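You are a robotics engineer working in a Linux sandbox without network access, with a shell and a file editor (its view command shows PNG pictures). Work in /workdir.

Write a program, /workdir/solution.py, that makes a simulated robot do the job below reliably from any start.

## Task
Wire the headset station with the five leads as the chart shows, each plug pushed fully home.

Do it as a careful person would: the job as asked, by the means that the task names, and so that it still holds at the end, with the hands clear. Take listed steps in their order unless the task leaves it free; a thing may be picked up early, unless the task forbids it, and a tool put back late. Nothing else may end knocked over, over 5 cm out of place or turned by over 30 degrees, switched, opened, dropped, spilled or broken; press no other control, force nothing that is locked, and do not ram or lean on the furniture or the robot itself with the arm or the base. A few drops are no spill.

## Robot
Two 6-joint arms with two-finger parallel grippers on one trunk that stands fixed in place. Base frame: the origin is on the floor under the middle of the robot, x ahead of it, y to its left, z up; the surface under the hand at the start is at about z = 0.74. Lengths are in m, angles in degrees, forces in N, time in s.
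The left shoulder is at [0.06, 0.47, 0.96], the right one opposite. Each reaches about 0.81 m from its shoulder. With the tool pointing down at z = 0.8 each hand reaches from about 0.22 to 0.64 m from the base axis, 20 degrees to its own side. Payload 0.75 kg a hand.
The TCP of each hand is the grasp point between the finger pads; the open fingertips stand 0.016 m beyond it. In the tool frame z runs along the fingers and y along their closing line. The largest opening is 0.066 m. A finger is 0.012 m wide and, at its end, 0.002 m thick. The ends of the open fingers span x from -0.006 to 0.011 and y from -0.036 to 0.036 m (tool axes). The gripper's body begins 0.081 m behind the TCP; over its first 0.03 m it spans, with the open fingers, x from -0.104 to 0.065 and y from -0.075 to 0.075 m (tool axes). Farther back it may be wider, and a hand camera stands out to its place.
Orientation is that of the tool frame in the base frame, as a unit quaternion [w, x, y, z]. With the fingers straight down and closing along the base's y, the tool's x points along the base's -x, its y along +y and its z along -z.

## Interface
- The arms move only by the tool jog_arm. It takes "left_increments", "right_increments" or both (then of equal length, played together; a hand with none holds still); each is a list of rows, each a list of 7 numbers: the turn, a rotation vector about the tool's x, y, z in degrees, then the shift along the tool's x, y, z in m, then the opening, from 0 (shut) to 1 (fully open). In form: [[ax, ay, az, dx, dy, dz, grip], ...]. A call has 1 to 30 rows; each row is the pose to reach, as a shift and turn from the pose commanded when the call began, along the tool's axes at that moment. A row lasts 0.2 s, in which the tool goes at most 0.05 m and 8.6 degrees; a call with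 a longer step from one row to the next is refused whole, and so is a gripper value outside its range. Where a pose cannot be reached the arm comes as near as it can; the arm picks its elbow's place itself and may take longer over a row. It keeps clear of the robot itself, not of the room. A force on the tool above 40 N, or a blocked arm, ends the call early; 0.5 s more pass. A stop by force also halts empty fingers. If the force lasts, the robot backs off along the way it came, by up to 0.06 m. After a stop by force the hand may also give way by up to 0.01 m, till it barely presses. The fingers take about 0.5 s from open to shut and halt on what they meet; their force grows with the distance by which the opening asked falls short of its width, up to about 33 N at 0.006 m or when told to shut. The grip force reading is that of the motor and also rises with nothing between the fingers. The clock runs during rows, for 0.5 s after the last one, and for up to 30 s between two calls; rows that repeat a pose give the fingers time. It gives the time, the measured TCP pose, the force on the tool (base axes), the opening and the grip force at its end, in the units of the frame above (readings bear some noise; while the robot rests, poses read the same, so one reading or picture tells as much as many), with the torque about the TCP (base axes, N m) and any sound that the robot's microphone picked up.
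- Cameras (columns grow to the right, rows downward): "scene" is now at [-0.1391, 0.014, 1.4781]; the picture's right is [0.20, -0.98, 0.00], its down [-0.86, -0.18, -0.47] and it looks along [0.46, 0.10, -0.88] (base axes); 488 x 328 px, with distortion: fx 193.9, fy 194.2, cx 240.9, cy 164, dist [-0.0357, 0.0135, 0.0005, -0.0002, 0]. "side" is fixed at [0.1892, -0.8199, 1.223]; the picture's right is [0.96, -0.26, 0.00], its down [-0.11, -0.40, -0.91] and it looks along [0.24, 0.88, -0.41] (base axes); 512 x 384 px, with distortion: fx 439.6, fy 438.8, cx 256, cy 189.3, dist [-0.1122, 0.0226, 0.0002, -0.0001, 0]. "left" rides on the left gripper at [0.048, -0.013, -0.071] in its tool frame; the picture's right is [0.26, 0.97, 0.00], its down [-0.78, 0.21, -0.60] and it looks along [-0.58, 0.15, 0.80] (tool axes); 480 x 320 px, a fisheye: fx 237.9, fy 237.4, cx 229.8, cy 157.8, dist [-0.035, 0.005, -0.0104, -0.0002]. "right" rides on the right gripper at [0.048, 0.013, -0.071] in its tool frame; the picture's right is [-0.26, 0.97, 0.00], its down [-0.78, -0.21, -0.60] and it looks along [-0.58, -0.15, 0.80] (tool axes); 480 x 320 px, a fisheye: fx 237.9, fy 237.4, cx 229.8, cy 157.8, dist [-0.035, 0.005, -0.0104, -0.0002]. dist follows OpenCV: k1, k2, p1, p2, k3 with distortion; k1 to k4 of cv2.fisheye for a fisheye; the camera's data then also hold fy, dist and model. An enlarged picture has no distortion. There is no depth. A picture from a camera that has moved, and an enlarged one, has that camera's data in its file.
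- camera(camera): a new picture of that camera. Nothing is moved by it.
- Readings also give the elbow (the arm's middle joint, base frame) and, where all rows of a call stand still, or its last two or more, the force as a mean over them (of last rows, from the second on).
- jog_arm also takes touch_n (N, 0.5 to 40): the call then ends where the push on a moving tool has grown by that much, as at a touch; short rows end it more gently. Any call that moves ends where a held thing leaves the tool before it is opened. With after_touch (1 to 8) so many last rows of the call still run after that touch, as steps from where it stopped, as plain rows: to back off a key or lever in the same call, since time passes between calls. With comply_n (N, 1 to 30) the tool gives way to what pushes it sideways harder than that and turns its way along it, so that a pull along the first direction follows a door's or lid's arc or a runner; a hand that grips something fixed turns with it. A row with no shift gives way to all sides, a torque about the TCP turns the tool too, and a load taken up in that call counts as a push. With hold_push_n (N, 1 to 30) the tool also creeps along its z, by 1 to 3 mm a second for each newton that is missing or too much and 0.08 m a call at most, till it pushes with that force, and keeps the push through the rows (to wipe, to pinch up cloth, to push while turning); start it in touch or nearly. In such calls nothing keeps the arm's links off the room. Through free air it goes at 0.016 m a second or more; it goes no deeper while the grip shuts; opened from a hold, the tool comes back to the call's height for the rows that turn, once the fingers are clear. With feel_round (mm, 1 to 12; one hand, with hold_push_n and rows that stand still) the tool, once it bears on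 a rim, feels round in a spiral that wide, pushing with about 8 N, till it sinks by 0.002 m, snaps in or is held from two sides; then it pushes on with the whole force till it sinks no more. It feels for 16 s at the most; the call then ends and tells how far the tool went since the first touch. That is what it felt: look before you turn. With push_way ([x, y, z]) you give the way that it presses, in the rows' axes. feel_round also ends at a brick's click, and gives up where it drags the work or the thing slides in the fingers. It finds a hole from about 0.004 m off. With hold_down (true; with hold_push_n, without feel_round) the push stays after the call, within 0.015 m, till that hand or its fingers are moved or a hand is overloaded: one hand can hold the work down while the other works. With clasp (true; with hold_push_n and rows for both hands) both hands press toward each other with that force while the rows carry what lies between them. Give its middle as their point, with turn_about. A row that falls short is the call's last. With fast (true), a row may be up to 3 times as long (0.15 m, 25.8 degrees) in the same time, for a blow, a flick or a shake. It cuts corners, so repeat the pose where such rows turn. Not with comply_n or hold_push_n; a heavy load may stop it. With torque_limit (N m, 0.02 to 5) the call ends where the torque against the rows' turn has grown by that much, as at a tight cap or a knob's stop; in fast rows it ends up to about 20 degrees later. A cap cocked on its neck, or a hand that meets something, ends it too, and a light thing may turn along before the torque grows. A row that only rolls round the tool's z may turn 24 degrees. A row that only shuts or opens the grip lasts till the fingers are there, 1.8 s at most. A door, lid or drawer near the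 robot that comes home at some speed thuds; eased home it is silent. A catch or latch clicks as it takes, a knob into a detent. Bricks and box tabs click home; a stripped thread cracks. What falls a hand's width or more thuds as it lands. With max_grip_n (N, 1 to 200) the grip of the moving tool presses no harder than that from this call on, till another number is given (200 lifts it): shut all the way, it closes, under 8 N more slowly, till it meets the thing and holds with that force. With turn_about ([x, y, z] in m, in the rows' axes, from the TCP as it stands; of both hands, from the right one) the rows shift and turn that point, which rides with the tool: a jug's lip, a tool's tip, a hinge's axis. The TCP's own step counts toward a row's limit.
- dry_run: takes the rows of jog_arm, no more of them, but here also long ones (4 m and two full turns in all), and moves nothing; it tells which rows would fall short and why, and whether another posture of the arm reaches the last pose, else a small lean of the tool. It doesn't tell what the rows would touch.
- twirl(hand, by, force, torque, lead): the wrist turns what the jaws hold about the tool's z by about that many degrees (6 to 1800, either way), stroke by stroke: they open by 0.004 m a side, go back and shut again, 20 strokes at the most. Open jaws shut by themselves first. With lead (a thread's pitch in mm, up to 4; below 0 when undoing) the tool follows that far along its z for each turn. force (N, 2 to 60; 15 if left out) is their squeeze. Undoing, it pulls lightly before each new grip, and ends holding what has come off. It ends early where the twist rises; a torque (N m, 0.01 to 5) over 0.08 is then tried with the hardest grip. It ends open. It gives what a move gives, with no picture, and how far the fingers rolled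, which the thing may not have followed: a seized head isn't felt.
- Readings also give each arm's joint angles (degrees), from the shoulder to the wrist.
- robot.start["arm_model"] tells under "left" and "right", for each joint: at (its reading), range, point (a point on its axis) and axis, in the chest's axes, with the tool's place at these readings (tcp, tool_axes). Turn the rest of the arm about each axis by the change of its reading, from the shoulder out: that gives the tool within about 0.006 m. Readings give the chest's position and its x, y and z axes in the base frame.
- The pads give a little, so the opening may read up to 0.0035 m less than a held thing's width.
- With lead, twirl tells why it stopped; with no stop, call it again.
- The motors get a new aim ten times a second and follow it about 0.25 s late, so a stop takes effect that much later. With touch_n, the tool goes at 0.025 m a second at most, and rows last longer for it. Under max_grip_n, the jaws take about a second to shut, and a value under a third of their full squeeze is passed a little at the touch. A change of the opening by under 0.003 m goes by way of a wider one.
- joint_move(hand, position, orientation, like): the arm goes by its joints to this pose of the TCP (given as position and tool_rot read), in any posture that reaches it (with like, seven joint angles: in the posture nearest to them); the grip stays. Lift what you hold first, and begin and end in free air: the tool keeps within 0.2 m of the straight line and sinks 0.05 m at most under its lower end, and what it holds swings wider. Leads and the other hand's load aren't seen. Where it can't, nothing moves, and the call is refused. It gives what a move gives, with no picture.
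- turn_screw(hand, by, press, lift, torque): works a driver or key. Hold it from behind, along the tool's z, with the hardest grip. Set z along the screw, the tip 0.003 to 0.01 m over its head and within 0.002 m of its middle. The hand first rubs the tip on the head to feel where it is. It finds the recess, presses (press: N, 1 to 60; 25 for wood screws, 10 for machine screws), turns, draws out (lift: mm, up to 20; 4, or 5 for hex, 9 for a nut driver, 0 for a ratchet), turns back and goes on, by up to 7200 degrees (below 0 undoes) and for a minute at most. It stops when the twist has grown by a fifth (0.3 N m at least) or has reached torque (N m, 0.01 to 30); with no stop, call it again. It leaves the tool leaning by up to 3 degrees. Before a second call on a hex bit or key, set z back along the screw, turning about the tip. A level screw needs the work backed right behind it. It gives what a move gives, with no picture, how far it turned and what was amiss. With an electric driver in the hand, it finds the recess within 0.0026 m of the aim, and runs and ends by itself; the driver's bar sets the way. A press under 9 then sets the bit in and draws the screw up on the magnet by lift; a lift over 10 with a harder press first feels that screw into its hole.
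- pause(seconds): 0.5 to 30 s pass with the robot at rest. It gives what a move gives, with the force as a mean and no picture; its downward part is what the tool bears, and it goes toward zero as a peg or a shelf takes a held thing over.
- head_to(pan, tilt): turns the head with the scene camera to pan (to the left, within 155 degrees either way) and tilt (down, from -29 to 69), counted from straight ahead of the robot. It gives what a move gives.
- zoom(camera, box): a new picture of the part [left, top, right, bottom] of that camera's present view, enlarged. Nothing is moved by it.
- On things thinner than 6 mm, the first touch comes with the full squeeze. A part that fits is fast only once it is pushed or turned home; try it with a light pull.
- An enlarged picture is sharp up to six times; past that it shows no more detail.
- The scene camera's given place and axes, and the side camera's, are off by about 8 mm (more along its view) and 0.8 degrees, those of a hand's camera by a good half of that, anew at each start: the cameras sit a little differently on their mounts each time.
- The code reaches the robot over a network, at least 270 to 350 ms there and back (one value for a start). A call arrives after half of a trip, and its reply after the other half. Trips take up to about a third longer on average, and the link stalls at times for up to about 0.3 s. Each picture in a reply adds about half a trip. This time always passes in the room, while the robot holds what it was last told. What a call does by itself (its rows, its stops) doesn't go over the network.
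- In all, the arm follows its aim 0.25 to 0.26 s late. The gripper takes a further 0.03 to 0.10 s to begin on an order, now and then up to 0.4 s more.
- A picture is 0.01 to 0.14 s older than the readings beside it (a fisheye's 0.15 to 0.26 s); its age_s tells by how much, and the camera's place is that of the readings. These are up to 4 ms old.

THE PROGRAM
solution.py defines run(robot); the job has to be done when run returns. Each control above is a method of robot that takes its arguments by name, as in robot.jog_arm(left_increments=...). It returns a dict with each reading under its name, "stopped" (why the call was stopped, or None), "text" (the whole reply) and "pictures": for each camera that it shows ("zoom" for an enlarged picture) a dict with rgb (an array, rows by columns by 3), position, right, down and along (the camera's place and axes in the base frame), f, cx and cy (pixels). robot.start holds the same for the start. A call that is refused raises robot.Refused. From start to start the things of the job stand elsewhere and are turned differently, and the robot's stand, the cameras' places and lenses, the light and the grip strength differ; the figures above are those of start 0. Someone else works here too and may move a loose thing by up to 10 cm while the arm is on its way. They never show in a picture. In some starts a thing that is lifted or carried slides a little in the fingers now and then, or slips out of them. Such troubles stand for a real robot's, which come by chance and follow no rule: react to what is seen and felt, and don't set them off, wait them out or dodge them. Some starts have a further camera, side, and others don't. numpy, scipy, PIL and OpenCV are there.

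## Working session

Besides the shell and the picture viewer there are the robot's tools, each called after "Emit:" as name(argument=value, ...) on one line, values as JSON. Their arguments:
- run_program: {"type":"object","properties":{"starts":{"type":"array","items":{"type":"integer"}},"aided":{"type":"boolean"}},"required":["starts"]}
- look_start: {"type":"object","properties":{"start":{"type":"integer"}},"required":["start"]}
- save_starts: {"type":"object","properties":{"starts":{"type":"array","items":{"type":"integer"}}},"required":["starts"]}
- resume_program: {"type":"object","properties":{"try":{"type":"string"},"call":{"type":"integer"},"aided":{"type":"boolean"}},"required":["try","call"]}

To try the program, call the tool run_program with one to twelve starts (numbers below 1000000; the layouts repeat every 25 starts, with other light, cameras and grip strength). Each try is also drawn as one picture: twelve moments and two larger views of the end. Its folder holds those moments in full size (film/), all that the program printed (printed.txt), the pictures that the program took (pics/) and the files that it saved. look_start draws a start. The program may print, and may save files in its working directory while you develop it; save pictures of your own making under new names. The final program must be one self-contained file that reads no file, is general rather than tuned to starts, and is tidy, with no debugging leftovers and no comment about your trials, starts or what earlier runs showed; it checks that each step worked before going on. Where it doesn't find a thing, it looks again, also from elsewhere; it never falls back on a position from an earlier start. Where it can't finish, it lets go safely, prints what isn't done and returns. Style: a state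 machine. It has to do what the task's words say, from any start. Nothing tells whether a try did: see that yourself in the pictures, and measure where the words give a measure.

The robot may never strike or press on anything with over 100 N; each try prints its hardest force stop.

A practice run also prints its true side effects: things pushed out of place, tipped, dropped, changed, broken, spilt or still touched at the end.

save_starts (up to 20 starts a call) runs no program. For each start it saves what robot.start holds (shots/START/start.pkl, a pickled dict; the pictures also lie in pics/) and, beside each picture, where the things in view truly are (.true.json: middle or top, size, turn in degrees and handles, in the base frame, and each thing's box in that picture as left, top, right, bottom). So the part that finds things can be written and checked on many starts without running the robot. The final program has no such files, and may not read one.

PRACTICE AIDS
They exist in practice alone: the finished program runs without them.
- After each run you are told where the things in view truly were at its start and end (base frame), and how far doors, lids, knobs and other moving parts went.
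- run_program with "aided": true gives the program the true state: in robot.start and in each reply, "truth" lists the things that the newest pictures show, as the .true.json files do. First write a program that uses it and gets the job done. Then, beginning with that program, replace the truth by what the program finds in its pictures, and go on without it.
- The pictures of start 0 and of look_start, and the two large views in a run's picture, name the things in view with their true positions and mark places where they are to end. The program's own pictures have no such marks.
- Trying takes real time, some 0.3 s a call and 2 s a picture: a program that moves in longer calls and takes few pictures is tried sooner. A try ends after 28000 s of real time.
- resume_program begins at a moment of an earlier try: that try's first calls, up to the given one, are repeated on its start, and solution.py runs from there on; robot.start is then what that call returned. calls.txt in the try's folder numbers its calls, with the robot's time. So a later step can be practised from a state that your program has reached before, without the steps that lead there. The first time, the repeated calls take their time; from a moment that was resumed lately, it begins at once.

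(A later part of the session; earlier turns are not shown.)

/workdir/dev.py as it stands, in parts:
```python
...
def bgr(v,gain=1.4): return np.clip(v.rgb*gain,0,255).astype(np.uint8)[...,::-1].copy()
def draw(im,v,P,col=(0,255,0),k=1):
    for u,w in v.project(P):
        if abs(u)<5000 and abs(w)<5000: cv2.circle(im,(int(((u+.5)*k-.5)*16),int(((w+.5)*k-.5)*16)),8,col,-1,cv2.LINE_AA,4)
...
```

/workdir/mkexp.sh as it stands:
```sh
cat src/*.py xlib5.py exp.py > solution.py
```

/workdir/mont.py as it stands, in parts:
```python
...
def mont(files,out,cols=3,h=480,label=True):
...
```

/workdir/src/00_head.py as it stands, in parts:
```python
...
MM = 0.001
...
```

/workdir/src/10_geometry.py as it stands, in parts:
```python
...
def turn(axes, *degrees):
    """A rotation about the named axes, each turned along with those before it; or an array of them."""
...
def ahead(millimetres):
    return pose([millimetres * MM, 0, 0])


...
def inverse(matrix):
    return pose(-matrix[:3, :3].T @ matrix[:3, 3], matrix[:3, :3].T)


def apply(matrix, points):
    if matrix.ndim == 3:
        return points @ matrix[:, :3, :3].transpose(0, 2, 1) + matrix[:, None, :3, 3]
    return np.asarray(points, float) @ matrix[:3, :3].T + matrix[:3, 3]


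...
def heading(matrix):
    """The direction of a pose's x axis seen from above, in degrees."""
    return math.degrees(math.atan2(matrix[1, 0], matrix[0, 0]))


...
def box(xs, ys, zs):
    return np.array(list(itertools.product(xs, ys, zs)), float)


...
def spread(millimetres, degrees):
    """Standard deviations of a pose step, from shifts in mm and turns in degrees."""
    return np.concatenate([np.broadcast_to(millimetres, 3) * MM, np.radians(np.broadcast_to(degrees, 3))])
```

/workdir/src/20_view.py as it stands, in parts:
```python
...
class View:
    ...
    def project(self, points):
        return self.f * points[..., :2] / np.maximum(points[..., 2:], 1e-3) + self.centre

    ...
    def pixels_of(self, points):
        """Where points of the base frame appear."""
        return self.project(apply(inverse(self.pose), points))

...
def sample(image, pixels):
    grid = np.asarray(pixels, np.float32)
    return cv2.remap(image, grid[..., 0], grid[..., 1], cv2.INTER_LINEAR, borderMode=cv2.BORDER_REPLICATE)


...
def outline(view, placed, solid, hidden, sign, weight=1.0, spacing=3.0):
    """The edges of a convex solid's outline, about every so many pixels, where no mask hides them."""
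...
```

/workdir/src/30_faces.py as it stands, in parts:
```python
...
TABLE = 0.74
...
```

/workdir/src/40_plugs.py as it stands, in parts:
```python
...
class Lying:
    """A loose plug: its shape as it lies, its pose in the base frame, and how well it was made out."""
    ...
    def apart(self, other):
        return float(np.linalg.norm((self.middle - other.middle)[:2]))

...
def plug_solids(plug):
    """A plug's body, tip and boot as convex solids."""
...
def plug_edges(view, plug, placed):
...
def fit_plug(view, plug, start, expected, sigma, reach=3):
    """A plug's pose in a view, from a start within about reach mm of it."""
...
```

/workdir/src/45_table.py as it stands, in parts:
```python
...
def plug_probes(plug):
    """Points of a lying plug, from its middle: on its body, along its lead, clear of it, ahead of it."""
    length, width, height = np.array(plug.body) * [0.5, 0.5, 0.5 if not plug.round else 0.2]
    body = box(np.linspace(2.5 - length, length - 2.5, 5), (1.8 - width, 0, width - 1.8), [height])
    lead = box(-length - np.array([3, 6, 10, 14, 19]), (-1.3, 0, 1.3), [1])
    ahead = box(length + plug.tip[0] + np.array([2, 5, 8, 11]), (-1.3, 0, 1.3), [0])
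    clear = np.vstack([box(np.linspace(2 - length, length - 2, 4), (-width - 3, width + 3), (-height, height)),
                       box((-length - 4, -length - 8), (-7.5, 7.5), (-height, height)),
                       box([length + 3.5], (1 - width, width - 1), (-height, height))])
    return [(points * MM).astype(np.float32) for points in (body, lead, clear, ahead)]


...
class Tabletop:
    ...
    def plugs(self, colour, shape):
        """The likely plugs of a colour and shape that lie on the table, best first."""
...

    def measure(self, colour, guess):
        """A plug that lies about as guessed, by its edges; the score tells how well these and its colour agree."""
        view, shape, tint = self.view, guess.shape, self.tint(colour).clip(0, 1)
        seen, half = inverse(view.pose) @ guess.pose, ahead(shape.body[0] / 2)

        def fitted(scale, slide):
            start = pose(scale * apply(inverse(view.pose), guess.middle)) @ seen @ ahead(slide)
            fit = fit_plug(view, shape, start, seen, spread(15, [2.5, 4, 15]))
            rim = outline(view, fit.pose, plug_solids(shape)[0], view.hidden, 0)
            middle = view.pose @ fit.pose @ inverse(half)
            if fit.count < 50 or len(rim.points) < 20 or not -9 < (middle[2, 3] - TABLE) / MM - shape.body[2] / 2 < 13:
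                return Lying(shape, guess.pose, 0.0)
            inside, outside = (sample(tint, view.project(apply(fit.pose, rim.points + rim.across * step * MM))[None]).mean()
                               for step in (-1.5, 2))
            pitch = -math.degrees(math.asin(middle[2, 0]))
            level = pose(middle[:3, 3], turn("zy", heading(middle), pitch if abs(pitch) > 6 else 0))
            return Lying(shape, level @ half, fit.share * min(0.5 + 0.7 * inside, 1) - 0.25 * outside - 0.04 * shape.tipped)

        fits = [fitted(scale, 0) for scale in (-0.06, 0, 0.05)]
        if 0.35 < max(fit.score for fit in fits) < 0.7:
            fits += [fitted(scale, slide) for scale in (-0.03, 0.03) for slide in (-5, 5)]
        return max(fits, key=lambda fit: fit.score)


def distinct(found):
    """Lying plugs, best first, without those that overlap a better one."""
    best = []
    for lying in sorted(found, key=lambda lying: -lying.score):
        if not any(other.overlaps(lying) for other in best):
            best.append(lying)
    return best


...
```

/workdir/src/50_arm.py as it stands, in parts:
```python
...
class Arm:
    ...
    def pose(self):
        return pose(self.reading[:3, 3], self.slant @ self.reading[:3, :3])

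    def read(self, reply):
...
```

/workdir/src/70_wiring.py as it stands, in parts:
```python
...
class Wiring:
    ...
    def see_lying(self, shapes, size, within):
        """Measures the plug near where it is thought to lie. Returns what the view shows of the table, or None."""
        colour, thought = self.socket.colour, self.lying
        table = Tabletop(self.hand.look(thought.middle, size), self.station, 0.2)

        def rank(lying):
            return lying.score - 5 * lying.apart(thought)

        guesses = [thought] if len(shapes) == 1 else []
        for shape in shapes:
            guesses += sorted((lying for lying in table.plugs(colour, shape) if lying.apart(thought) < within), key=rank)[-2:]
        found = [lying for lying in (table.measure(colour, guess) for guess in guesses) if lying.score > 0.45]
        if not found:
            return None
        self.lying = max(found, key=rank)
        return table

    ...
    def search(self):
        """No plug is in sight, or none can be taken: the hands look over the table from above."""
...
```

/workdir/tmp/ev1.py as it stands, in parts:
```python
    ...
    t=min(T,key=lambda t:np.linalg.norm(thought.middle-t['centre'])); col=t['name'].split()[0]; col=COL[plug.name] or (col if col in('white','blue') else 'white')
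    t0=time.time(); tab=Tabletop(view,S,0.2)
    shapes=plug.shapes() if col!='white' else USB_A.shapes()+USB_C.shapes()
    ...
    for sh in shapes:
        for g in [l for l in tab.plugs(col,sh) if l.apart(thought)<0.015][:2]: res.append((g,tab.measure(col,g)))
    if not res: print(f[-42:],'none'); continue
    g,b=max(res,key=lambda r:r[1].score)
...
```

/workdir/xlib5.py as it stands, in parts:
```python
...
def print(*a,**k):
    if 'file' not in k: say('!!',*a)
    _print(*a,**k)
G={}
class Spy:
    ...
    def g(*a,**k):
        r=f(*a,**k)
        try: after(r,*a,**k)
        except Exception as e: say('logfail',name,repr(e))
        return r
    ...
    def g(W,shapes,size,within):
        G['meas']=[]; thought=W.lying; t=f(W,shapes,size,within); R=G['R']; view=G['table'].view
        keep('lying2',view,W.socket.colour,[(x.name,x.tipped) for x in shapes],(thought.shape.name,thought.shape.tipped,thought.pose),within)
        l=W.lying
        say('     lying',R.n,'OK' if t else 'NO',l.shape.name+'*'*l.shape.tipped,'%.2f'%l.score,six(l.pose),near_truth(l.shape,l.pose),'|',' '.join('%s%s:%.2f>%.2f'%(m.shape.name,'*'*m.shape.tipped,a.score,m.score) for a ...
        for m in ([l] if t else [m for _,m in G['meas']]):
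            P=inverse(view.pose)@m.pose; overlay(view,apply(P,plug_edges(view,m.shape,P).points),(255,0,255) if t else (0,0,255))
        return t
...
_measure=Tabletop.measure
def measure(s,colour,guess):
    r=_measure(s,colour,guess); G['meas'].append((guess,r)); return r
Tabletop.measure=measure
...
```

View /workdir/tmp/m.png

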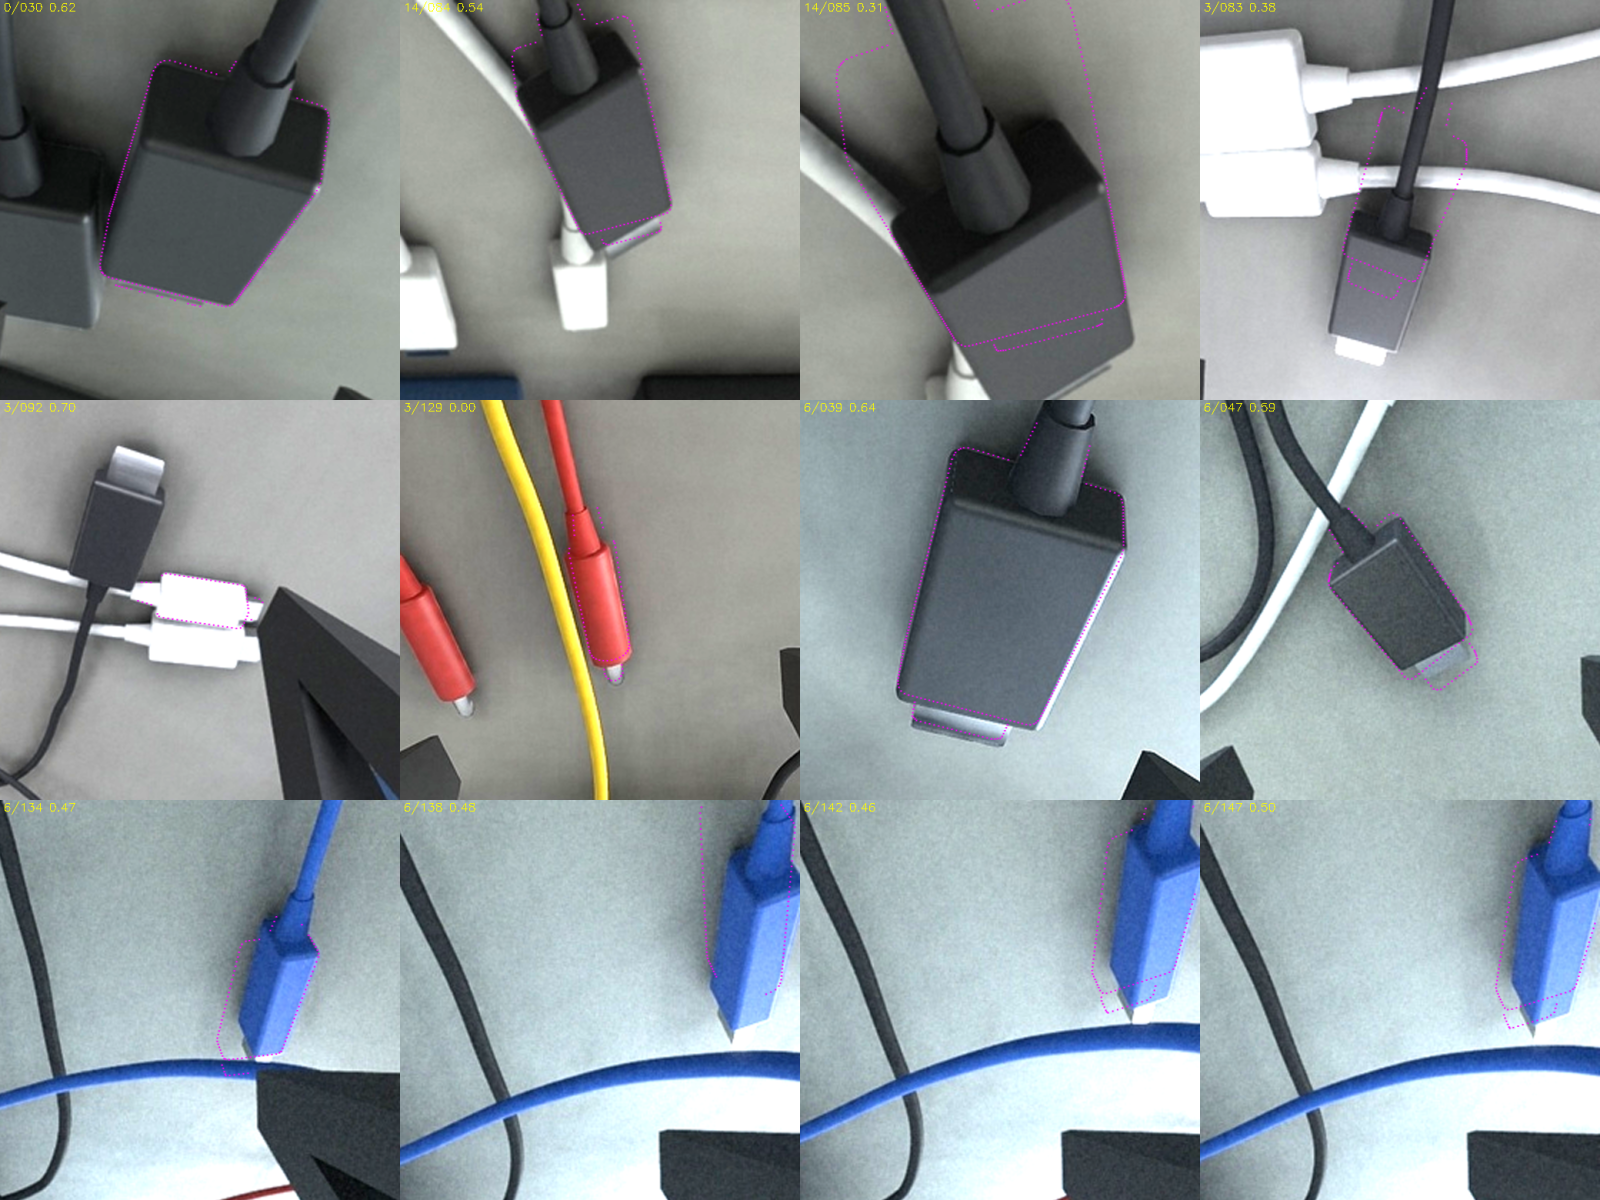

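```bash
cd /workdir; python3 - <<'EOF'
p='src/45_table.py'; s=open(p).read()
a=s.index('    def measure'); b=s.index('def distinct')
s=s[:a]+'''    def measure(self, colour, guess):
        """A plug that lies about as guessed, by its edges; the score tells how well these and its colour agree."""
        view, shape, tint = self.view, guess.shape, self.tint(colour).clip(0, 1)
        seen, half = inverse(view.pose) @ guess.pose, ahead(shape.body[0] / 2)

        def fitted(scale, slide=0, lean=(0, 0)):
            start = pose(scale * apply(inverse(view.pose), guess.middle)) @ seen @ ahead(slide)
            start = start @ inverse(half) @ pose(rotation=turn("xy", *lean)) @ half
            fit = fit_plug(view, shape, start, start, spread(15, [4, 5, 15]))
            rim = outline(view, fit.pose, plug_solids(shape)[0], view.hidden, 0)
            if fit.count < 50 or len(rim.points) < 20:
                return Lying(shape, guess.pose, 0.0)
            inside, outside = (sample(tint, view.project(apply(fit.pose, rim.points + rim.across * step * MM))[None]).mean()
                               for step in (-1.5, 2))
            middle = view.pose @ fit.pose @ inverse(half)
            pitch, roll = np.degrees(np.arcsin(middle[2, :2])) * [-1, 1]
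            height = (middle[2, 3] - TABLE) / MM - shape.body[2] / 2
            odd = 0.04 * shape.tipped + 0.003 * math.hypot(pitch, roll * (not shape.round)) + 0.04 * max(abs(height - 2) - 10, 0)
            level = pose(middle[:3, 3], turn("zy", heading(middle), pitch if abs(pitch) > 7 else 0))
            return Lying(shape, level @ half, fit.share * min(0.5 + 0.7 * inside, 1) - 0.2 * outside - odd)

        fits = [fitted(scale) for scale in (-0.07, 0, 0.06)]
        if 0.2 < max(fit.score for fit in fits) < 0.75:
            fits += [fitted(0, slide) for slide in (-12, -6, 6, 12)]
            fits += [fitted(scale, 0, lean) for scale in (-0.04, 0.03) for lean in ((-22, 0), (22, 0), (0, -14), (0, 14))]
        return max(fits, key=lambda fit: fit.score)


'''+s[b:]
open(p,'w').write(s)
s=open('tmp/ev1.py').read()
s=s.replace("    t0=time.time()","    t=min([k for k in T if k['name'].startswith(col)] or T,key=lambda t:np.linalg.norm(thought.middle-t['centre']))\n    t0=time.time()").replace("l.apart(thought)<0.015","np.linalg.norm((l.middle-t['centre'])[:2])<0.025")
open('tmp/ev1.py','w').write(s)
EOF
python3 tmp/ev1.py > tmp/ev1.txt; awk '{ if ($4<0.72 || $3 ~ /\*/ || $0 ~ /none/) print }' tmp/ev1.txt | cut -c1-170; python3 tmp/ev1.py 6/134 6/138 6/142 6/147 14/084 14/085 3/083 3/129 0/030 6/047 6/039 3/092 >/dev/null
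```

```text
0 030_l_grasp HDMI 0.65 [ 5. -5.  4.] -4 tilt 88 | I*:0.66>0.31 1.2s
0 040_l_grasp HDMI 0.71 [ 6. -4.  3.] -4 tilt 89 | I*:0.69>0.29 I*:0.53>0.36 1.6s
3 083_l_sight_pl HDMI 0.43 [ -1. -15.  -8.] -9 tilt 86 | I*:0.52>0.41 1.3s
3 092_l_sight_pl USB-A 0.00 [-1.  3. -0.] -17 tilt 90 | A*:0.66>0.00 A*:0.58>0.00 C:0.68>0.00 C*:0.68>0.00 C*:0.55>0.00 1.9s
dir/runs/016_start6/v/127_r_sight_plug.pkl none
6 128_l_sight_pl USB-A* 0.33 [-12.  -1. -10.] 24 tilt 89 | A:0.38>0.00 A*:0.32>0.00 0.8s
dir/runs/016_start6/v/131_r_sight_plug.pkl none
6 134_r_sight_pl USB-A* 0.76 [-2.  9. -4.] 163 tilt 90 | A:0.78>0.49 A:0.53>0.42 1.2s
6 135_l_sight_pl USB-A* 0.35 [-14.  -2.  -9.] 26 tilt 89 | A:0.34>0.00 0.8s
6 138_r_sight_pl USB-A* 0.51 [-7. -4. -3.] -128 tilt 90 | A:0.77>0.43 A*:0.83>0.48 1.4s
6 139_l_sight_pl USB-A* 0.94 [ 4. -4. -0.] -16 tilt 90 | A:0.97>0.85 1.8s
6 142_r_sight_pl USB-A 0.00 [-1.  1. -4.] -15 tilt 90 | A*:0.82>0.00 A*:0.78>0.00 1.1s
dir/runs/016_start6/v/143_l_sight_plug.pkl none
6 144_r_sight_pl USB-A 0.43 [ 1. 13. -6.] 93 tilt 94 | A*:0.89>0.00 1.2s
6 147_r_sight_pl USB-A 0.48 [ 0.  3. -3.] -12 tilt 90 | A*:0.86>0.00 A*:0.69>0.44 1.3s
dir/runs/016_start6/v/148_l_sight_plug.pkl none
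```

View /workdir/tmp/m.png

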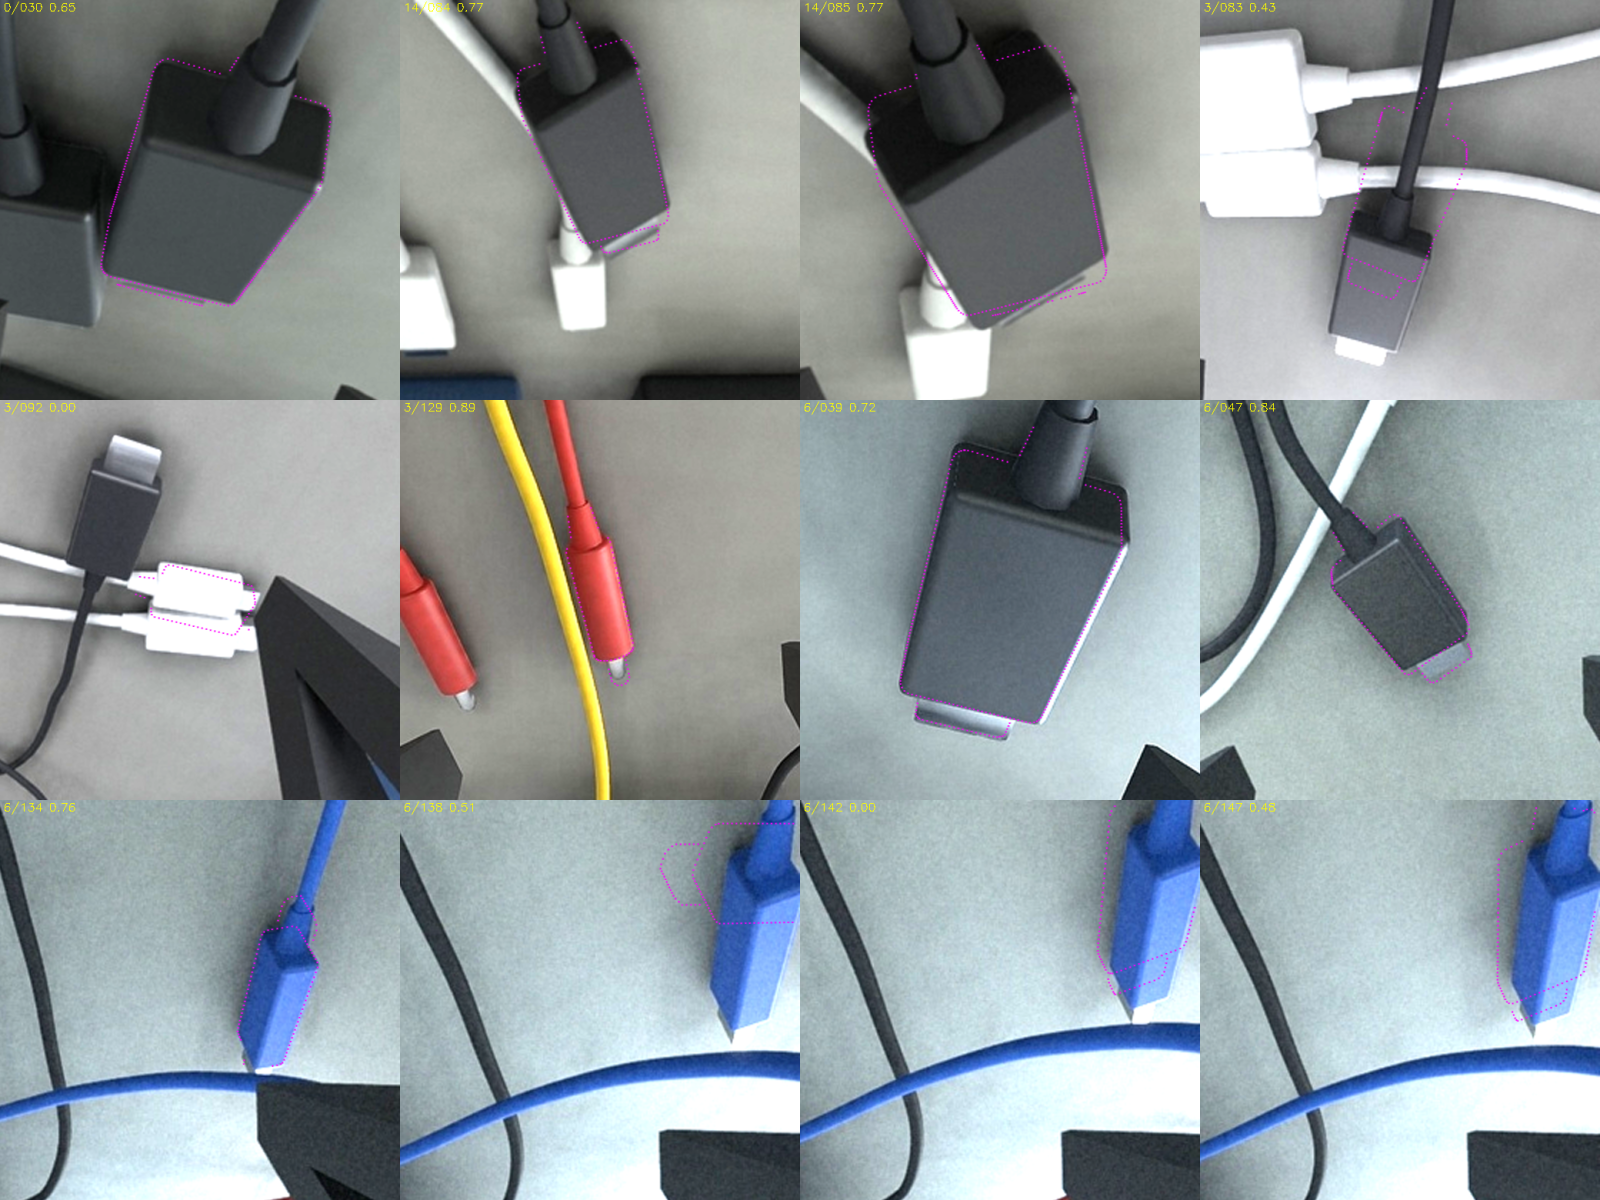

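```bash
cd /workdir; cp tmp/ev1.py tmp/ev2.py; python3 - <<'EOF'
s=open('/workdir/tmp/ev2.py').read()
a=s.index("    res=[]")
s=s[:a]+'''    im=cv2.cvtColor((tab.tint(col)/tab.tint(col).max()*255).astype(np.uint8),cv2.COLOR_GRAY2BGR); print(key,tab.tint(col).max())
    for sh in shapes:
        for l in tab.plugs(col,sh)[:3]:
            P=inverse(view.pose)@l.pose; draw(im,view,apply(P,plug_edges(view,sh,P).points),(0,255,0) if not sh.tipped else (0,0,255)); print('  ',sh.name,sh.tipped,'%.2f'%l.score,l.middle,heading(l.pose))
    ims+=[bgr(view),im]
mont(ims,'/workdir/tmp/m.png',4,400)
'''
open('/workdir/tmp/ev2.py','w').write(s)
EOF
python3 tmp/ev2.py 3/083 6/134 6/147 0/030
```

```text
0/030 4.0
   HDMI False 0.78 [0.46 0.11 0.75] 18.0
   HDMI False 0.55 [0.48 0.09 0.75] 24.000000000000004
   HDMI True 0.66 [0.44 0.1  0.75] -168.0
   HDMI True 0.63 [0.43 0.09 0.75] 150.0
   HDMI True 0.58 [0.47 0.09 0.75] 36.0
3/083 4.0
   HDMI False 0.63 [0.33 0.12 0.75] 78.0
   HDMI False 0.54 [0.33 0.09 0.75] -96.0
   HDMI True 0.54 [0.33 0.1  0.75] -5.999999999999997
   HDMI True 0.52 [0.34 0.12 0.75] 78.0
   HDMI True 0.46 [0.33 0.08 0.75] 108.0
6/134 1.5
   USB-A False 0.78 [0.4  0.05 0.74] 78.0
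   USB-A False 0.74 [0.52 0.07 0.74] -5.999999999999997
   USB-A False 0.53 [0.4  0.03 0.74] -90.00000000000001
   USB-A True 0.88 [0.4  0.04 0.75] -90.00000000000001
   USB-A True 0.84 [0.51 0.05 0.75] -23.999999999999996
   USB-A True 0.55 [0.45 0.06 0.75] -18.000000000000014
6/147 1.5
   USB-A False 0.75 [0.4  0.05 0.74] 84.0
   USB-A False 0.66 [0.38 0.09 0.74] -36.000000000000014
   USB-A False 0.61 [0.52 0.07 0.74] -120.00000000000004
   USB-A True 0.91 [0.39 0.09 0.75] -36.000000000000014
   USB-A True 0.86 [0.4  0.04 0.75] -90.00000000000001
   USB-A True 0.69 [0.39 0.04 0.75] -30.00000000000003
```

View /workdir/tmp/m.png

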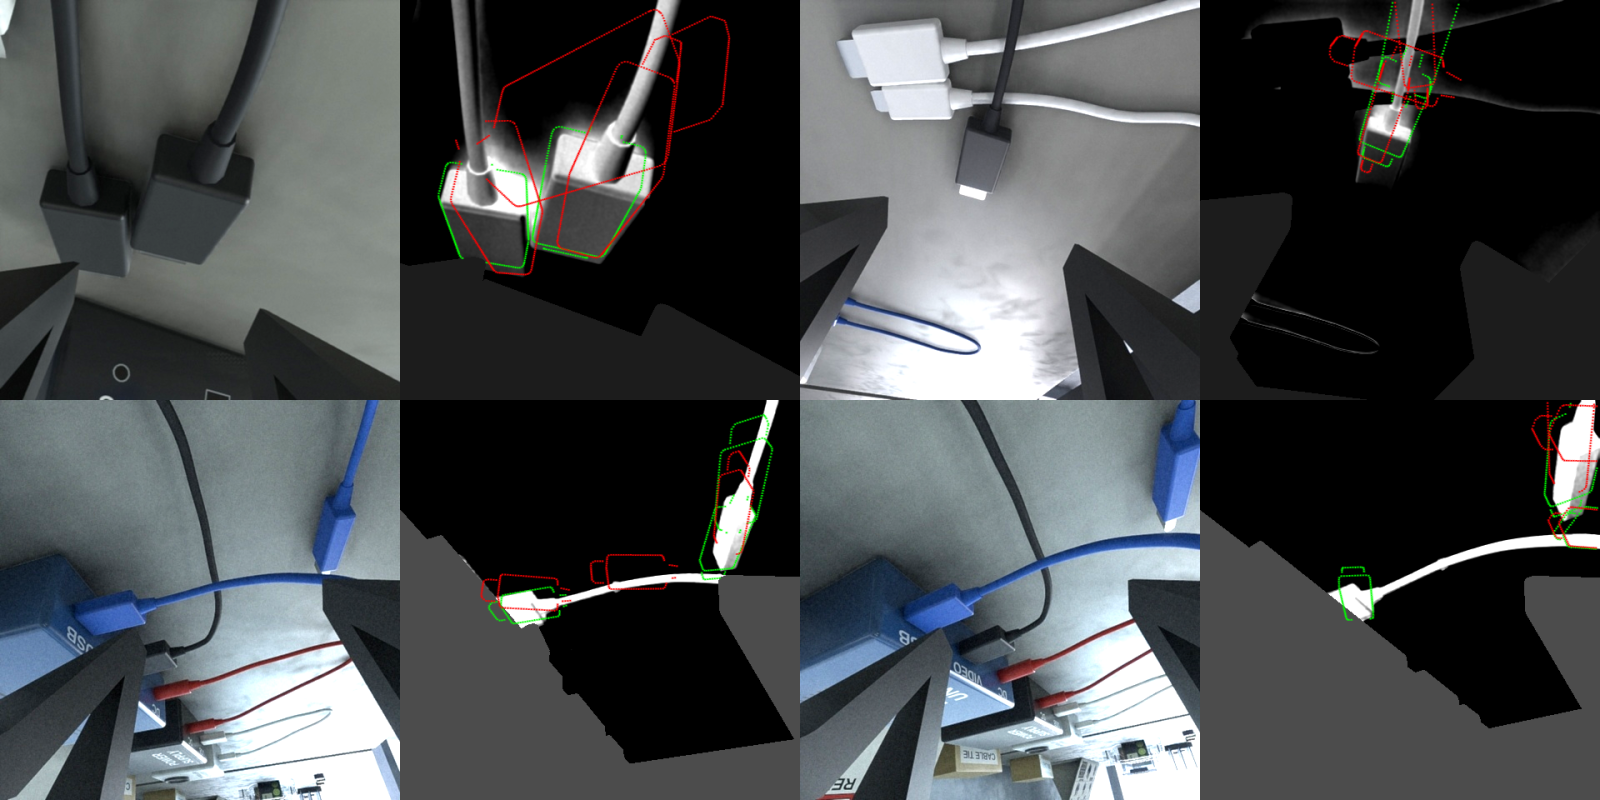

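```bash
cd /workdir; python3 - <<'EOF'
p='src/45_table.py'; s=open(p).read()
s=s.replace('''    body = box(np.linspace(2.5 - length, length - 2.5, 5), (1.8 - width, 0, width - 1.8), [height])
''','''    body = np.vstack([box(np.linspace(2.5 - length, length - 2.5, 5), (1.5 - width, 0, width - 1.5), [height - 0.5]),
                      box(np.linspace(5 - length, length - 5, 3), (1.5 - width, width - 1.5), [2 - height])])
''')
a=s.index('    def measure'); b=s.index('def distinct')
s=s[:a]+'''    def fitted(self, tint, guess, scale=0.0, change=pose()):
        """A plug fitted by its edges from a guess that is changed about its middle and shifted along the line of sight."""
        view, shape, half = self.view, guess.shape, ahead(guess.shape.body[0] / 2)
        start = inverse(view.pose) @ guess.pose @ inverse(half) @ change
        start = pose(scale * start[:3, 3]) @ start @ half
        fit = fit_plug(view, shape, start, start, spread(15, [4, 5, 15]))
        rim = outline(view, fit.pose, plug_solids(shape)[0], view.hidden, 0)
        if fit.count < 30 or len(rim.points) < 20:
            return Lying(shape, guess.pose, 0.0)
        inside, outside = (sample(tint, view.project(apply(fit.pose, rim.points + rim.across * step * MM))[None]).mean()
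                           for step in (-1.5, 2))
        middle = view.pose @ fit.pose @ inverse(half)
        pitch, roll = np.degrees(np.arcsin(middle[2, :2])) * [-1, 1]
        height = (middle[2, 3] - TABLE) / MM - shape.body[2] / 2
        odd = 0.04 * shape.tipped + 0.003 * math.hypot(pitch, roll * (not shape.round)) + 0.04 * max(abs(height - 2) - 10, 0)
        level = pose(middle[:3, 3], turn("zy", heading(middle), pitch if abs(pitch) > 7 else 0))
        return Lying(shape, level @ half, fit.share * min(0.5 + 0.7 * inside, 1) - 0.2 * outside - odd)

    def measure(self, colour, guesses, rank):
        """The plug that ranks best of those that lie about as guessed; its score tells how well edges and colour agree."""
        tint = self.tint(colour).clip(0, 1)
        tried = [(max((self.fitted(tint, guess, scale) for scale in (-0.07, 0, 0.06)), key=rank), guess) for guess in guesses]
        tried.sort(key=lambda pair: -rank(pair[0]) - pair[1].score / 2)
        fits = [fit for fit, _ in tried]
        changes = [pose(rotation=turn("z", 180))]
        if max(fit.score for fit in fits) < 0.75:
            changes += [ahead(slide) for slide in (-18, -12, -6, 6, 12, 18)]
            changes += [pose(rotation=turn("xy", *lean)) for lean in ((-22, 0), (22, 0), (0, -14), (0, 14))]
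        for (fit, guess), change, scale in itertools.product(tried[:3], changes, (-0.04, 0.03)):
            fits.append(self.fitted(tint, fit if fit.score > 0.65 else guess, scale, change))
        best = max(fits, key=rank)
        return max([best, self.fitted(tint, best)], key=rank)


'''+s[b:]
open(p,'w').write(s)

p='src/70_wiring.py'; s=open(p).read()
s=s.replace('''        found = [lying for lying in (table.measure(colour, guess) for guess in guesses) if lying.score > 0.45]
        if not found:
            return None
        self.lying = max(found, key=rank)
        return table''','''        found = table.measure(colour, guesses, rank) if guesses else None
        if found is None or found.score < 0.5:
            return None
        self.lying = found
        return table''').replace("key=rank)[-2:]","key=rank)[-3:]")
open(p,'w').write(s)

s=open('xlib5.py').read()
s=s.replace('''def measure(s,colour,guess):
    r=_measure(s,colour,guess); G['meas'].append((guess,r)); return r''','''def measure(s,colour,guesses,rank):
    r=_measure(s,colour,guesses,rank); G['meas'].append((max(guesses,key=lambda g:g.score),r)); return r''')
open('xlib5.py','w').write(s)
s=open('tmp/ev1.py').read()
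a=s.index("    res=[]"); b=s.index("    if not res")
s=s[:a]+'''    gs=[g for sh in shapes for g in [l for l in tab.plugs(col,sh) if np.linalg.norm((l.middle-t['centre'])[:2])<0.03][:3]]
    res=[(gs[0],tab.measure(col,gs,lambda l:l.score))] if gs else []
'''+s[b:]
open('tmp/ev1.py','w').write(s)
EOF
python3 tmp/ev1.py > tmp/ev1.txt; python3 - <<'EOF'
import re
for l in open('/workdir/tmp/ev1.txt'):
    m=re.search(r' (\S+) (\d\.\d\d) \[(.*)\] (\S+) tilt',l)
    if not m or float(m[2])<0.72 or '*' in m[1] or abs(float(m[4]))>12: print(l[:100].rstrip())
EOF
awk '{print $NF}' tmp/ev1.txt | sort -n | sed -n '10p;50p;95p'
```

```text
0 030_l_grasp HDMI 0.65 [ 5. -5.  4.] -4 tilt 88 |  2.1s
0 040_l_grasp HDMI 0.71 [ 6. -4.  3.] -4 tilt 89 |  2.1s
3 083_l_sight_pl HDMI 0.67 [ 2.  5. -4.] -4 tilt 86 |  1.4s
3 129_r_sight_pl barrel 0.53 [-4. -5. 18.] -2 tilt 90 |  0.7s
6 122_l_sight_pl USB-A 0.98 [ 1.  3. -1.] -179 tilt 90 |  0.4s
6 123_l_grasp USB-A 0.93 [ 0.  2. -0.] -180 tilt 90 |  0.5s
dir/runs/016_start6/v/127_r_sight_plug.pkl none
6 128_l_sight_pl USB-A 0.38 [ 10. -10. -20.] -0 tilt 89 |  1.1s
dir/runs/016_start6/v/131_r_sight_plug.pkl none
6 134_r_sight_pl USB-A* 0.80 [-2.  8. -3.] 163 tilt 90 |  1.2s
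6 135_l_sight_pl USB-A 0.47 [ 15.  -4. -22.] 12 tilt 89 |  1.2s
6 138_r_sight_pl USB-A* 0.82 [0. 5. 1.] -18 tilt 90 |  1.1s
6 139_l_sight_pl USB-A* 0.94 [ 4. -4. -0.] -15 tilt 90 |  1.4s
6 142_r_sight_pl USB-A* 0.82 [-1.  8. -3.] -17 tilt 90 |  1.0s
dir/runs/016_start6/v/143_l_sight_plug.pkl none
6 144_r_sight_pl USB-A* 0.84 [-1.  8. -3.] -89 tilt 94 |  1.1s
6 147_r_sight_pl USB-A* 0.85 [-1.  7. -2.] -16 tilt 90 |  1.1s
dir/runs/016_start6/v/148_l_sight_plug.pkl none
0.3s
0.7s
1.7s
```

```bash
cd /workdir; python3 - <<'EOF'
p='src/45_table.py'; s=open(p).read()
s=s.replace('''        middle = view.pose @ fit.pose @ inverse(half)
''','''        middle = view.pose @ fit.pose @ inverse(half)
        lead, tip = (sample(tint, view.pixels_of(apply(middle, points)).reshape(-1, 3, 2)).max(axis=1).mean()
                     for points in plug_probes(shape)[1::2])
''').replace('''- 0.2 * outside - odd)''','''- 0.2 * outside - 0.1 * (1 - lead + tip) - odd)''')
open(p,'w').write(s)
EOF
cat > tmp/ev1f.py <<'EOF'
import re
for l in open('/workdir/tmp/ev1.txt'):
    m=re.search(r' (\S+) (\d\.\d\d) \[(.*)\] (\S+) tilt',l)
    if m and (float(m[2])<0.72 or '*' in m[1] or abs(float(m[4]))>12): print(l[:100].rstrip())
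EOF
python3 tmp/ev1.py > tmp/ev1.txt; python3 tmp/ev1f.py; python3 tmp/ev2.py 3/129
```

```text
0 030_l_grasp HDMI 0.65 [ 5. -5.  4.] -4 tilt 88 |  2.2s
0 040_l_grasp HDMI 0.71 [ 6. -4.  3.] -4 tilt 89 |  2.1s
3 083_l_sight_pl HDMI 0.67 [ 2.  5. -4.] -4 tilt 86 |  1.3s
3 129_r_sight_pl barrel 0.53 [-4. -5. 18.] -2 tilt 90 |  0.7s
6 122_l_sight_pl USB-A 0.98 [ 1.  3. -1.] -179 tilt 90 |  0.4s
6 123_l_grasp USB-A 0.93 [ 0.  2. -0.] -180 tilt 90 |  0.5s
6 128_l_sight_pl USB-A 0.34 [ 10. -10. -20.] -0 tilt 89 |  1.2s
6 134_r_sight_pl USB-A* 0.68 [-2.  8. -3.] 163 tilt 90 |  1.2s
6 135_l_sight_pl USB-A 0.40 [ 15.  -4. -22.] 12 tilt 89 |  1.3s
6 138_r_sight_pl USB-A* 0.77 [0. 5. 1.] -18 tilt 90 |  1.1s
6 139_l_sight_pl USB-A* 0.94 [ 4. -4. -0.] -15 tilt 90 |  1.4s
6 142_r_sight_pl USB-A* 0.77 [1. 5. 2.] -14 tilt 90 |  1.9s
6 144_r_sight_pl USB-A* 0.79 [-1.  8. -3.] -89 tilt 94 |  1.2s
6 147_r_sight_pl USB-A* 0.80 [-1.  7. -2.] -16 tilt 90 |  1.2s
3/129 1.5
   barrel False 1.00 [ 0.41 -0.21  0.75] 12.0
   barrel False 0.99 [ 0.39 -0.17  0.75] 12.0
```

Emit:
run_program(starts=[3,6,5,0], aided=true)

```text
start 3: the program ran to its end; ended at 1159 s after 478 calls; force stops 0; side effects: none; picture: runs/021_start3/film.png
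truly, at the start (base frame, m): white lead middle [0.266, 0.097, 0.743]; white plug middle [0.356, 0.147, 0.744], turned -75.0 degrees; white plug middle [0.372, 0.101, 0.745], turned -75.0 degrees; red lead middle [0.295, -0.215, 0.743]; red plug middle [0.387, -0.164, 0.746], turned -74.0 degrees; red plug middle [0.4, -0.21, 0.746], turned -74.0 degrees; black lead middle [0.344, 0.247, 0.743]; black plug middle [0.454, 0.202, 0.745], turned -124.0 degrees; black plug middle [0.427, 0.162, 0.745], turned -124.0 degrees; blue lead middle [0.358, 0.359, 0.743]; blue plug middle [0.463, 0.347, 0.745], turned -110.0 degrees; blue plug middle [0.447, 0.302, 0.745], turned -110.0 degrees; yellow lead middle [0.306, 0.036, 0.745]; yellow plug middle [0.408, 0.01, 0.746], turned -118.0 degrees; yellow plug middle [0.385, -0.033, 0.746], turned -118.0 degrees; wiring chart middle [0.728, 0.001, 0.873], turned -82.0 degrees
truly, at the end (base frame, m): white lead middle [0.371, 0.348, 0.756]; white plug middle [0.469, 0.404, 0.768], turned -88.0 degrees; white plug middle [0.469, 0.291, 0.768], turned -90.0 degrees; red lead middle [0.379, 0.19, 0.756]; red plug middle [0.469, 0.14, 0.768], turned -88.0 degrees; red plug middle [0.47, 0.239, 0.768], turned -89.0 degrees; black lead middle [0.363, -0.009, 0.755]; black plug middle [0.468, 0.09, 0.769], turned -90.0 degrees; black plug middle [0.469, -0.109, 0.768], turned -90.0 degrees; blue lead middle [0.369, -0.006, 0.755]; blue plug middle [0.468, 0.04, 0.769], turned -90.0 degrees; blue plug middle [0.469, -0.058, 0.767], turned -90.0 degrees; yellow lead middle [0.374, -0.221, 0.755]; yellow plug middle [0.473, -0.162, 0.768], turned -90.0 degrees; yellow plug middle [0.473, -0.28, 0.768], turned -90.0 degrees
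white lead, charger INPUT: the plug is not in its socket
white lead, charger INPUT: no such plug where it seemed to lie
white lead, charger INPUT: no such plug where it seemed to lie
white lead, charger INPUT: no such plug where it seemed to lie
white lead, charger INPUT: no such plug where it seemed to lie
white lead, charger INPUT: no such plug where it seemed to lie
white lead, charger INPUT: no such plug where it seemed to lie
white lead, charger INPUT: no such plug where it seemed to lie
white lead, charger INPUT: no such plug where it seemed to lie
white lead, charger INPUT: no plug to be had in the views so far
white lead, charger INPUT: no such plug where it seemed to lie

start 6: the program ran to its end; ended at 1443 s after 588 calls; force stops 3, the hardest at 40 N; side effects: none; picture: runs/021_start6/film.png
truly, at the start (base frame, m): white lead middle [0.333, 0.057, 0.743]; white plug middle [0.424, 0.105, 0.744], turned -75.0 degrees; white plug middle [0.439, 0.059, 0.745], turned -75.0 degrees; red lead middle [0.317, -0.212, 0.743]; red plug middle [0.409, -0.16, 0.746], turned -74.0 degrees; red plug middle [0.422, -0.207, 0.746], turned -74.0 degrees; black lead middle [0.339, 0.242, 0.743]; black plug middle [0.458, 0.226, 0.745], turned -110.0 degrees; black plug middle [0.441, 0.181, 0.745], turned -110.0 degrees; blue lead middle [0.331, 0.375, 0.743]; blue plug middle [0.426, 0.422, 0.745], turned -77.0 degrees; blue plug middle [0.437, 0.375, 0.745], turned -77.0 degrees; yellow lead middle [0.387, -0.121, 0.743]; yellow plug middle [0.469, -0.055, 0.746], turned -64.0 degrees; yellow plug middle [0.49, -0.098, 0.746], turned -64.0 degrees
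truly, at the end (base frame, m): white lead middle [0.421, 0.346, 0.757]; white plug middle [0.519, 0.404, 0.768], turned -87.0 degrees; white plug middle [0.518, 0.291, 0.769], turned -89.0 degrees; red lead middle [0.429, 0.19, 0.755]; red plug middle [0.52, 0.14, 0.768], turned -89.0 degrees; red plug middle [0.519, 0.239, 0.767], turned -89.0 degrees; black lead middle [0.413, -0.009, 0.753]; black plug middle [0.519, 0.09, 0.769], turned -90.0 degrees; black plug middle [0.518, -0.109, 0.766], turned -91.0 degrees; blue lead middle [0.42, -0.011, 0.755]; blue plug middle [0.519, 0.04, 0.769], turned -90.0 degrees; blue plug middle [0.518, -0.058, 0.768], turned -89.0 degrees; yellow lead middle [0.424, -0.221, 0.755]; yellow plug middle [0.523, -0.162, 0.768], turned -90.0 degrees; yellow plug middle [0.523, -0.28, 0.768], turned -90.0 degrees; cable tie box middle [0.81, 0.49, 0.77], turned -84.0 degrees
blue lead, link unit USB: the plug doesn't go in
blue lead, link unit USB: the fingers have not shut on the plug alone
white lead, charger INPUT: the plug is not in its socket
white lead, charger INPUT: no such plug where it seemed to lie
white lead, charger INPUT: no such plug where it seemed to lie
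white lead, charger INPUT: no plug to be had in the views so far
white lead, charger INPUT: no such plug where it seemed to lie
white lead, charger INPUT: no such plug where it seemed to lie
white lead, charger INPUT: no such plug where it seemed to lie
white lead, charger INPUT: no such plug where it seemed to lie

start 5: the program ran to its end; ended at 2144 s after 831 calls; force stops 6, the hardest at 40 N; side effects: none; picture: runs/021_start5/film.png
truly, at the start (base frame, m): white lead middle [0.36, 0.039, 0.743]; white plug middle [0.456, 0.004, 0.744], turned -123.0 degrees; white plug middle [0.433, -0.038, 0.745], turned -123.0 degrees; red lead middle [0.351, -0.204, 0.743]; red plug middle [0.454, -0.22, 0.746], turned -112.0 degrees; red plug middle [0.436, -0.265, 0.746], turned -112.0 degrees; black lead middle [0.334, 0.175, 0.743]; black plug middle [0.452, 0.16, 0.745], turned -109.0 degrees; black plug middle [0.437, 0.115, 0.745], turned -109.0 degrees; blue lead middle [0.352, 0.281, 0.743]; blue plug middle [0.446, 0.329, 0.745], turned -76.0 degrees; blue plug middle [0.457, 0.282, 0.745], turned -76.0 degrees; yellow lead middle [0.258, -0.071, 0.743]; yellow plug middle [0.36, -0.045, 0.746], turned -89.0 degrees; yellow plug middle [0.361, -0.093, 0.746], turned -89.0 degrees
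truly, at the end (base frame, m): white lead middle [0.371, 0.298, 0.756]; white plug middle [0.469, 0.354, 0.768], turned -89.0 degrees; white plug middle [0.469, 0.241, 0.769], turned -90.0 degrees; red lead middle [0.38, 0.14, 0.758]; red plug middle [0.47, 0.09, 0.768], turned -90.0 degrees; red plug middle [0.47, 0.189, 0.768], turned -89.0 degrees; black lead middle [0.362, -0.06, 0.753]; black plug middle [0.468, 0.039, 0.768], turned -89.0 degrees; black plug middle [0.468, -0.159, 0.767], turned -91.0 degrees; blue lead middle [0.378, -0.058, 0.755]; blue plug middle [0.467, -0.107, 0.768], turned -93.0 degrees; blue plug middle [0.469, -0.01, 0.767], turned -90.0 degrees; yellow lead middle [0.374, -0.271, 0.754]; yellow plug middle [0.473, -0.212, 0.768], turned -90.0 degrees; yellow plug middle [0.473, -0.33, 0.768], turned -90.0 degrees; cable tie box middle [0.76, 0.44, 0.77], turned -84.0 degrees
red lead, power supply DC: the plug doesn't go in
red lead, link unit DC: the plug doesn't go in
blue lead, link unit USB: the plug is no longer to be seen
blue lead, link unit USB: the plug is no longer to be seen
blue lead, link unit USB: the plug doesn't go in
white lead, charger INPUT: the plug is not in its socket
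white lead, charger INPUT: no such plug where it seemed to lie
white lead, charger INPUT: no such plug where it seemed to lie
white lead, charger INPUT: no such plug where it seemed to lie
white lead, charger INPUT: no plug to be had in the views so far
white lead, charger INPUT: no such plug where it seemed to lie

start 0: the program ran to its end; ended at 1507 s after 624 calls; force stops 6, the hardest at 40 N; side effects: none; picture: runs/021_start0/film.png
truly, at the start (base frame, m): white lead middle [0.326, -0.013, 0.744]; white plug middle [0.42, 0.054, 0.745], turned -63.0 degrees; white plug middle [0.427, -0.052, 0.745], turned -91.0 degrees; red lead middle [0.372, -0.286, 0.743]; red plug middle [0.477, -0.287, 0.746], turned -104.0 degrees; red plug middle [0.465, -0.334, 0.746], turned -104.0 degrees; black lead middle [0.359, 0.052, 0.743]; black plug middle [0.45, 0.112, 0.746], turned -72.0 degrees; black plug middle [0.475, 0.098, 0.746], turned -62.0 degrees; blue lead middle [0.263, 0.228, 0.743]; blue plug middle [0.363, 0.262, 0.745], turned -84.0 degrees; blue plug middle [0.368, 0.215, 0.745], turned -84.0 degrees; yellow lead middle [0.329, -0.111, 0.743]; yellow plug middle [0.432, -0.089, 0.746], turned -91.0 degrees; yellow plug middle [0.431, -0.137, 0.746], turned -91.0 degrees
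truly, at the end (base frame, m): white lead middle [0.421, 0.248, 0.757]; white plug middle [0.519, 0.304, 0.768], turned -89.0 degrees; white plug middle [0.519, 0.191, 0.769], turned -91.0 degrees; red lead middle [0.43, 0.091, 0.757]; red plug middle [0.52, 0.039, 0.769], turned -88.0 degrees; red plug middle [0.52, 0.138, 0.768], turned -88.0 degrees; black lead middle [0.414, -0.11, 0.752]; black plug middle [0.519, -0.01, 0.768], turned -89.0 degrees; black plug middle [0.519, -0.21, 0.769], turned -90.0 degrees; blue lead middle [0.428, -0.109, 0.758]; blue plug middle [0.519, -0.157, 0.769], turned -91.0 degrees; blue plug middle [0.519, -0.06, 0.769], turned -90.0 degrees; yellow lead middle [0.423, -0.321, 0.756]; yellow plug middle [0.522, -0.262, 0.769], turned -90.0 degrees; yellow plug middle [0.522, -0.38, 0.768], turned -90.0 degrees
black lead, mini computer VIDEO: no such plug where it seemed to lie
black lead, mini computer VIDEO: no such plug where it seemed to lie
black lead, link unit VIDEO: the plug doesn't go in
red lead, link unit DC: the plug doesn't go in
```

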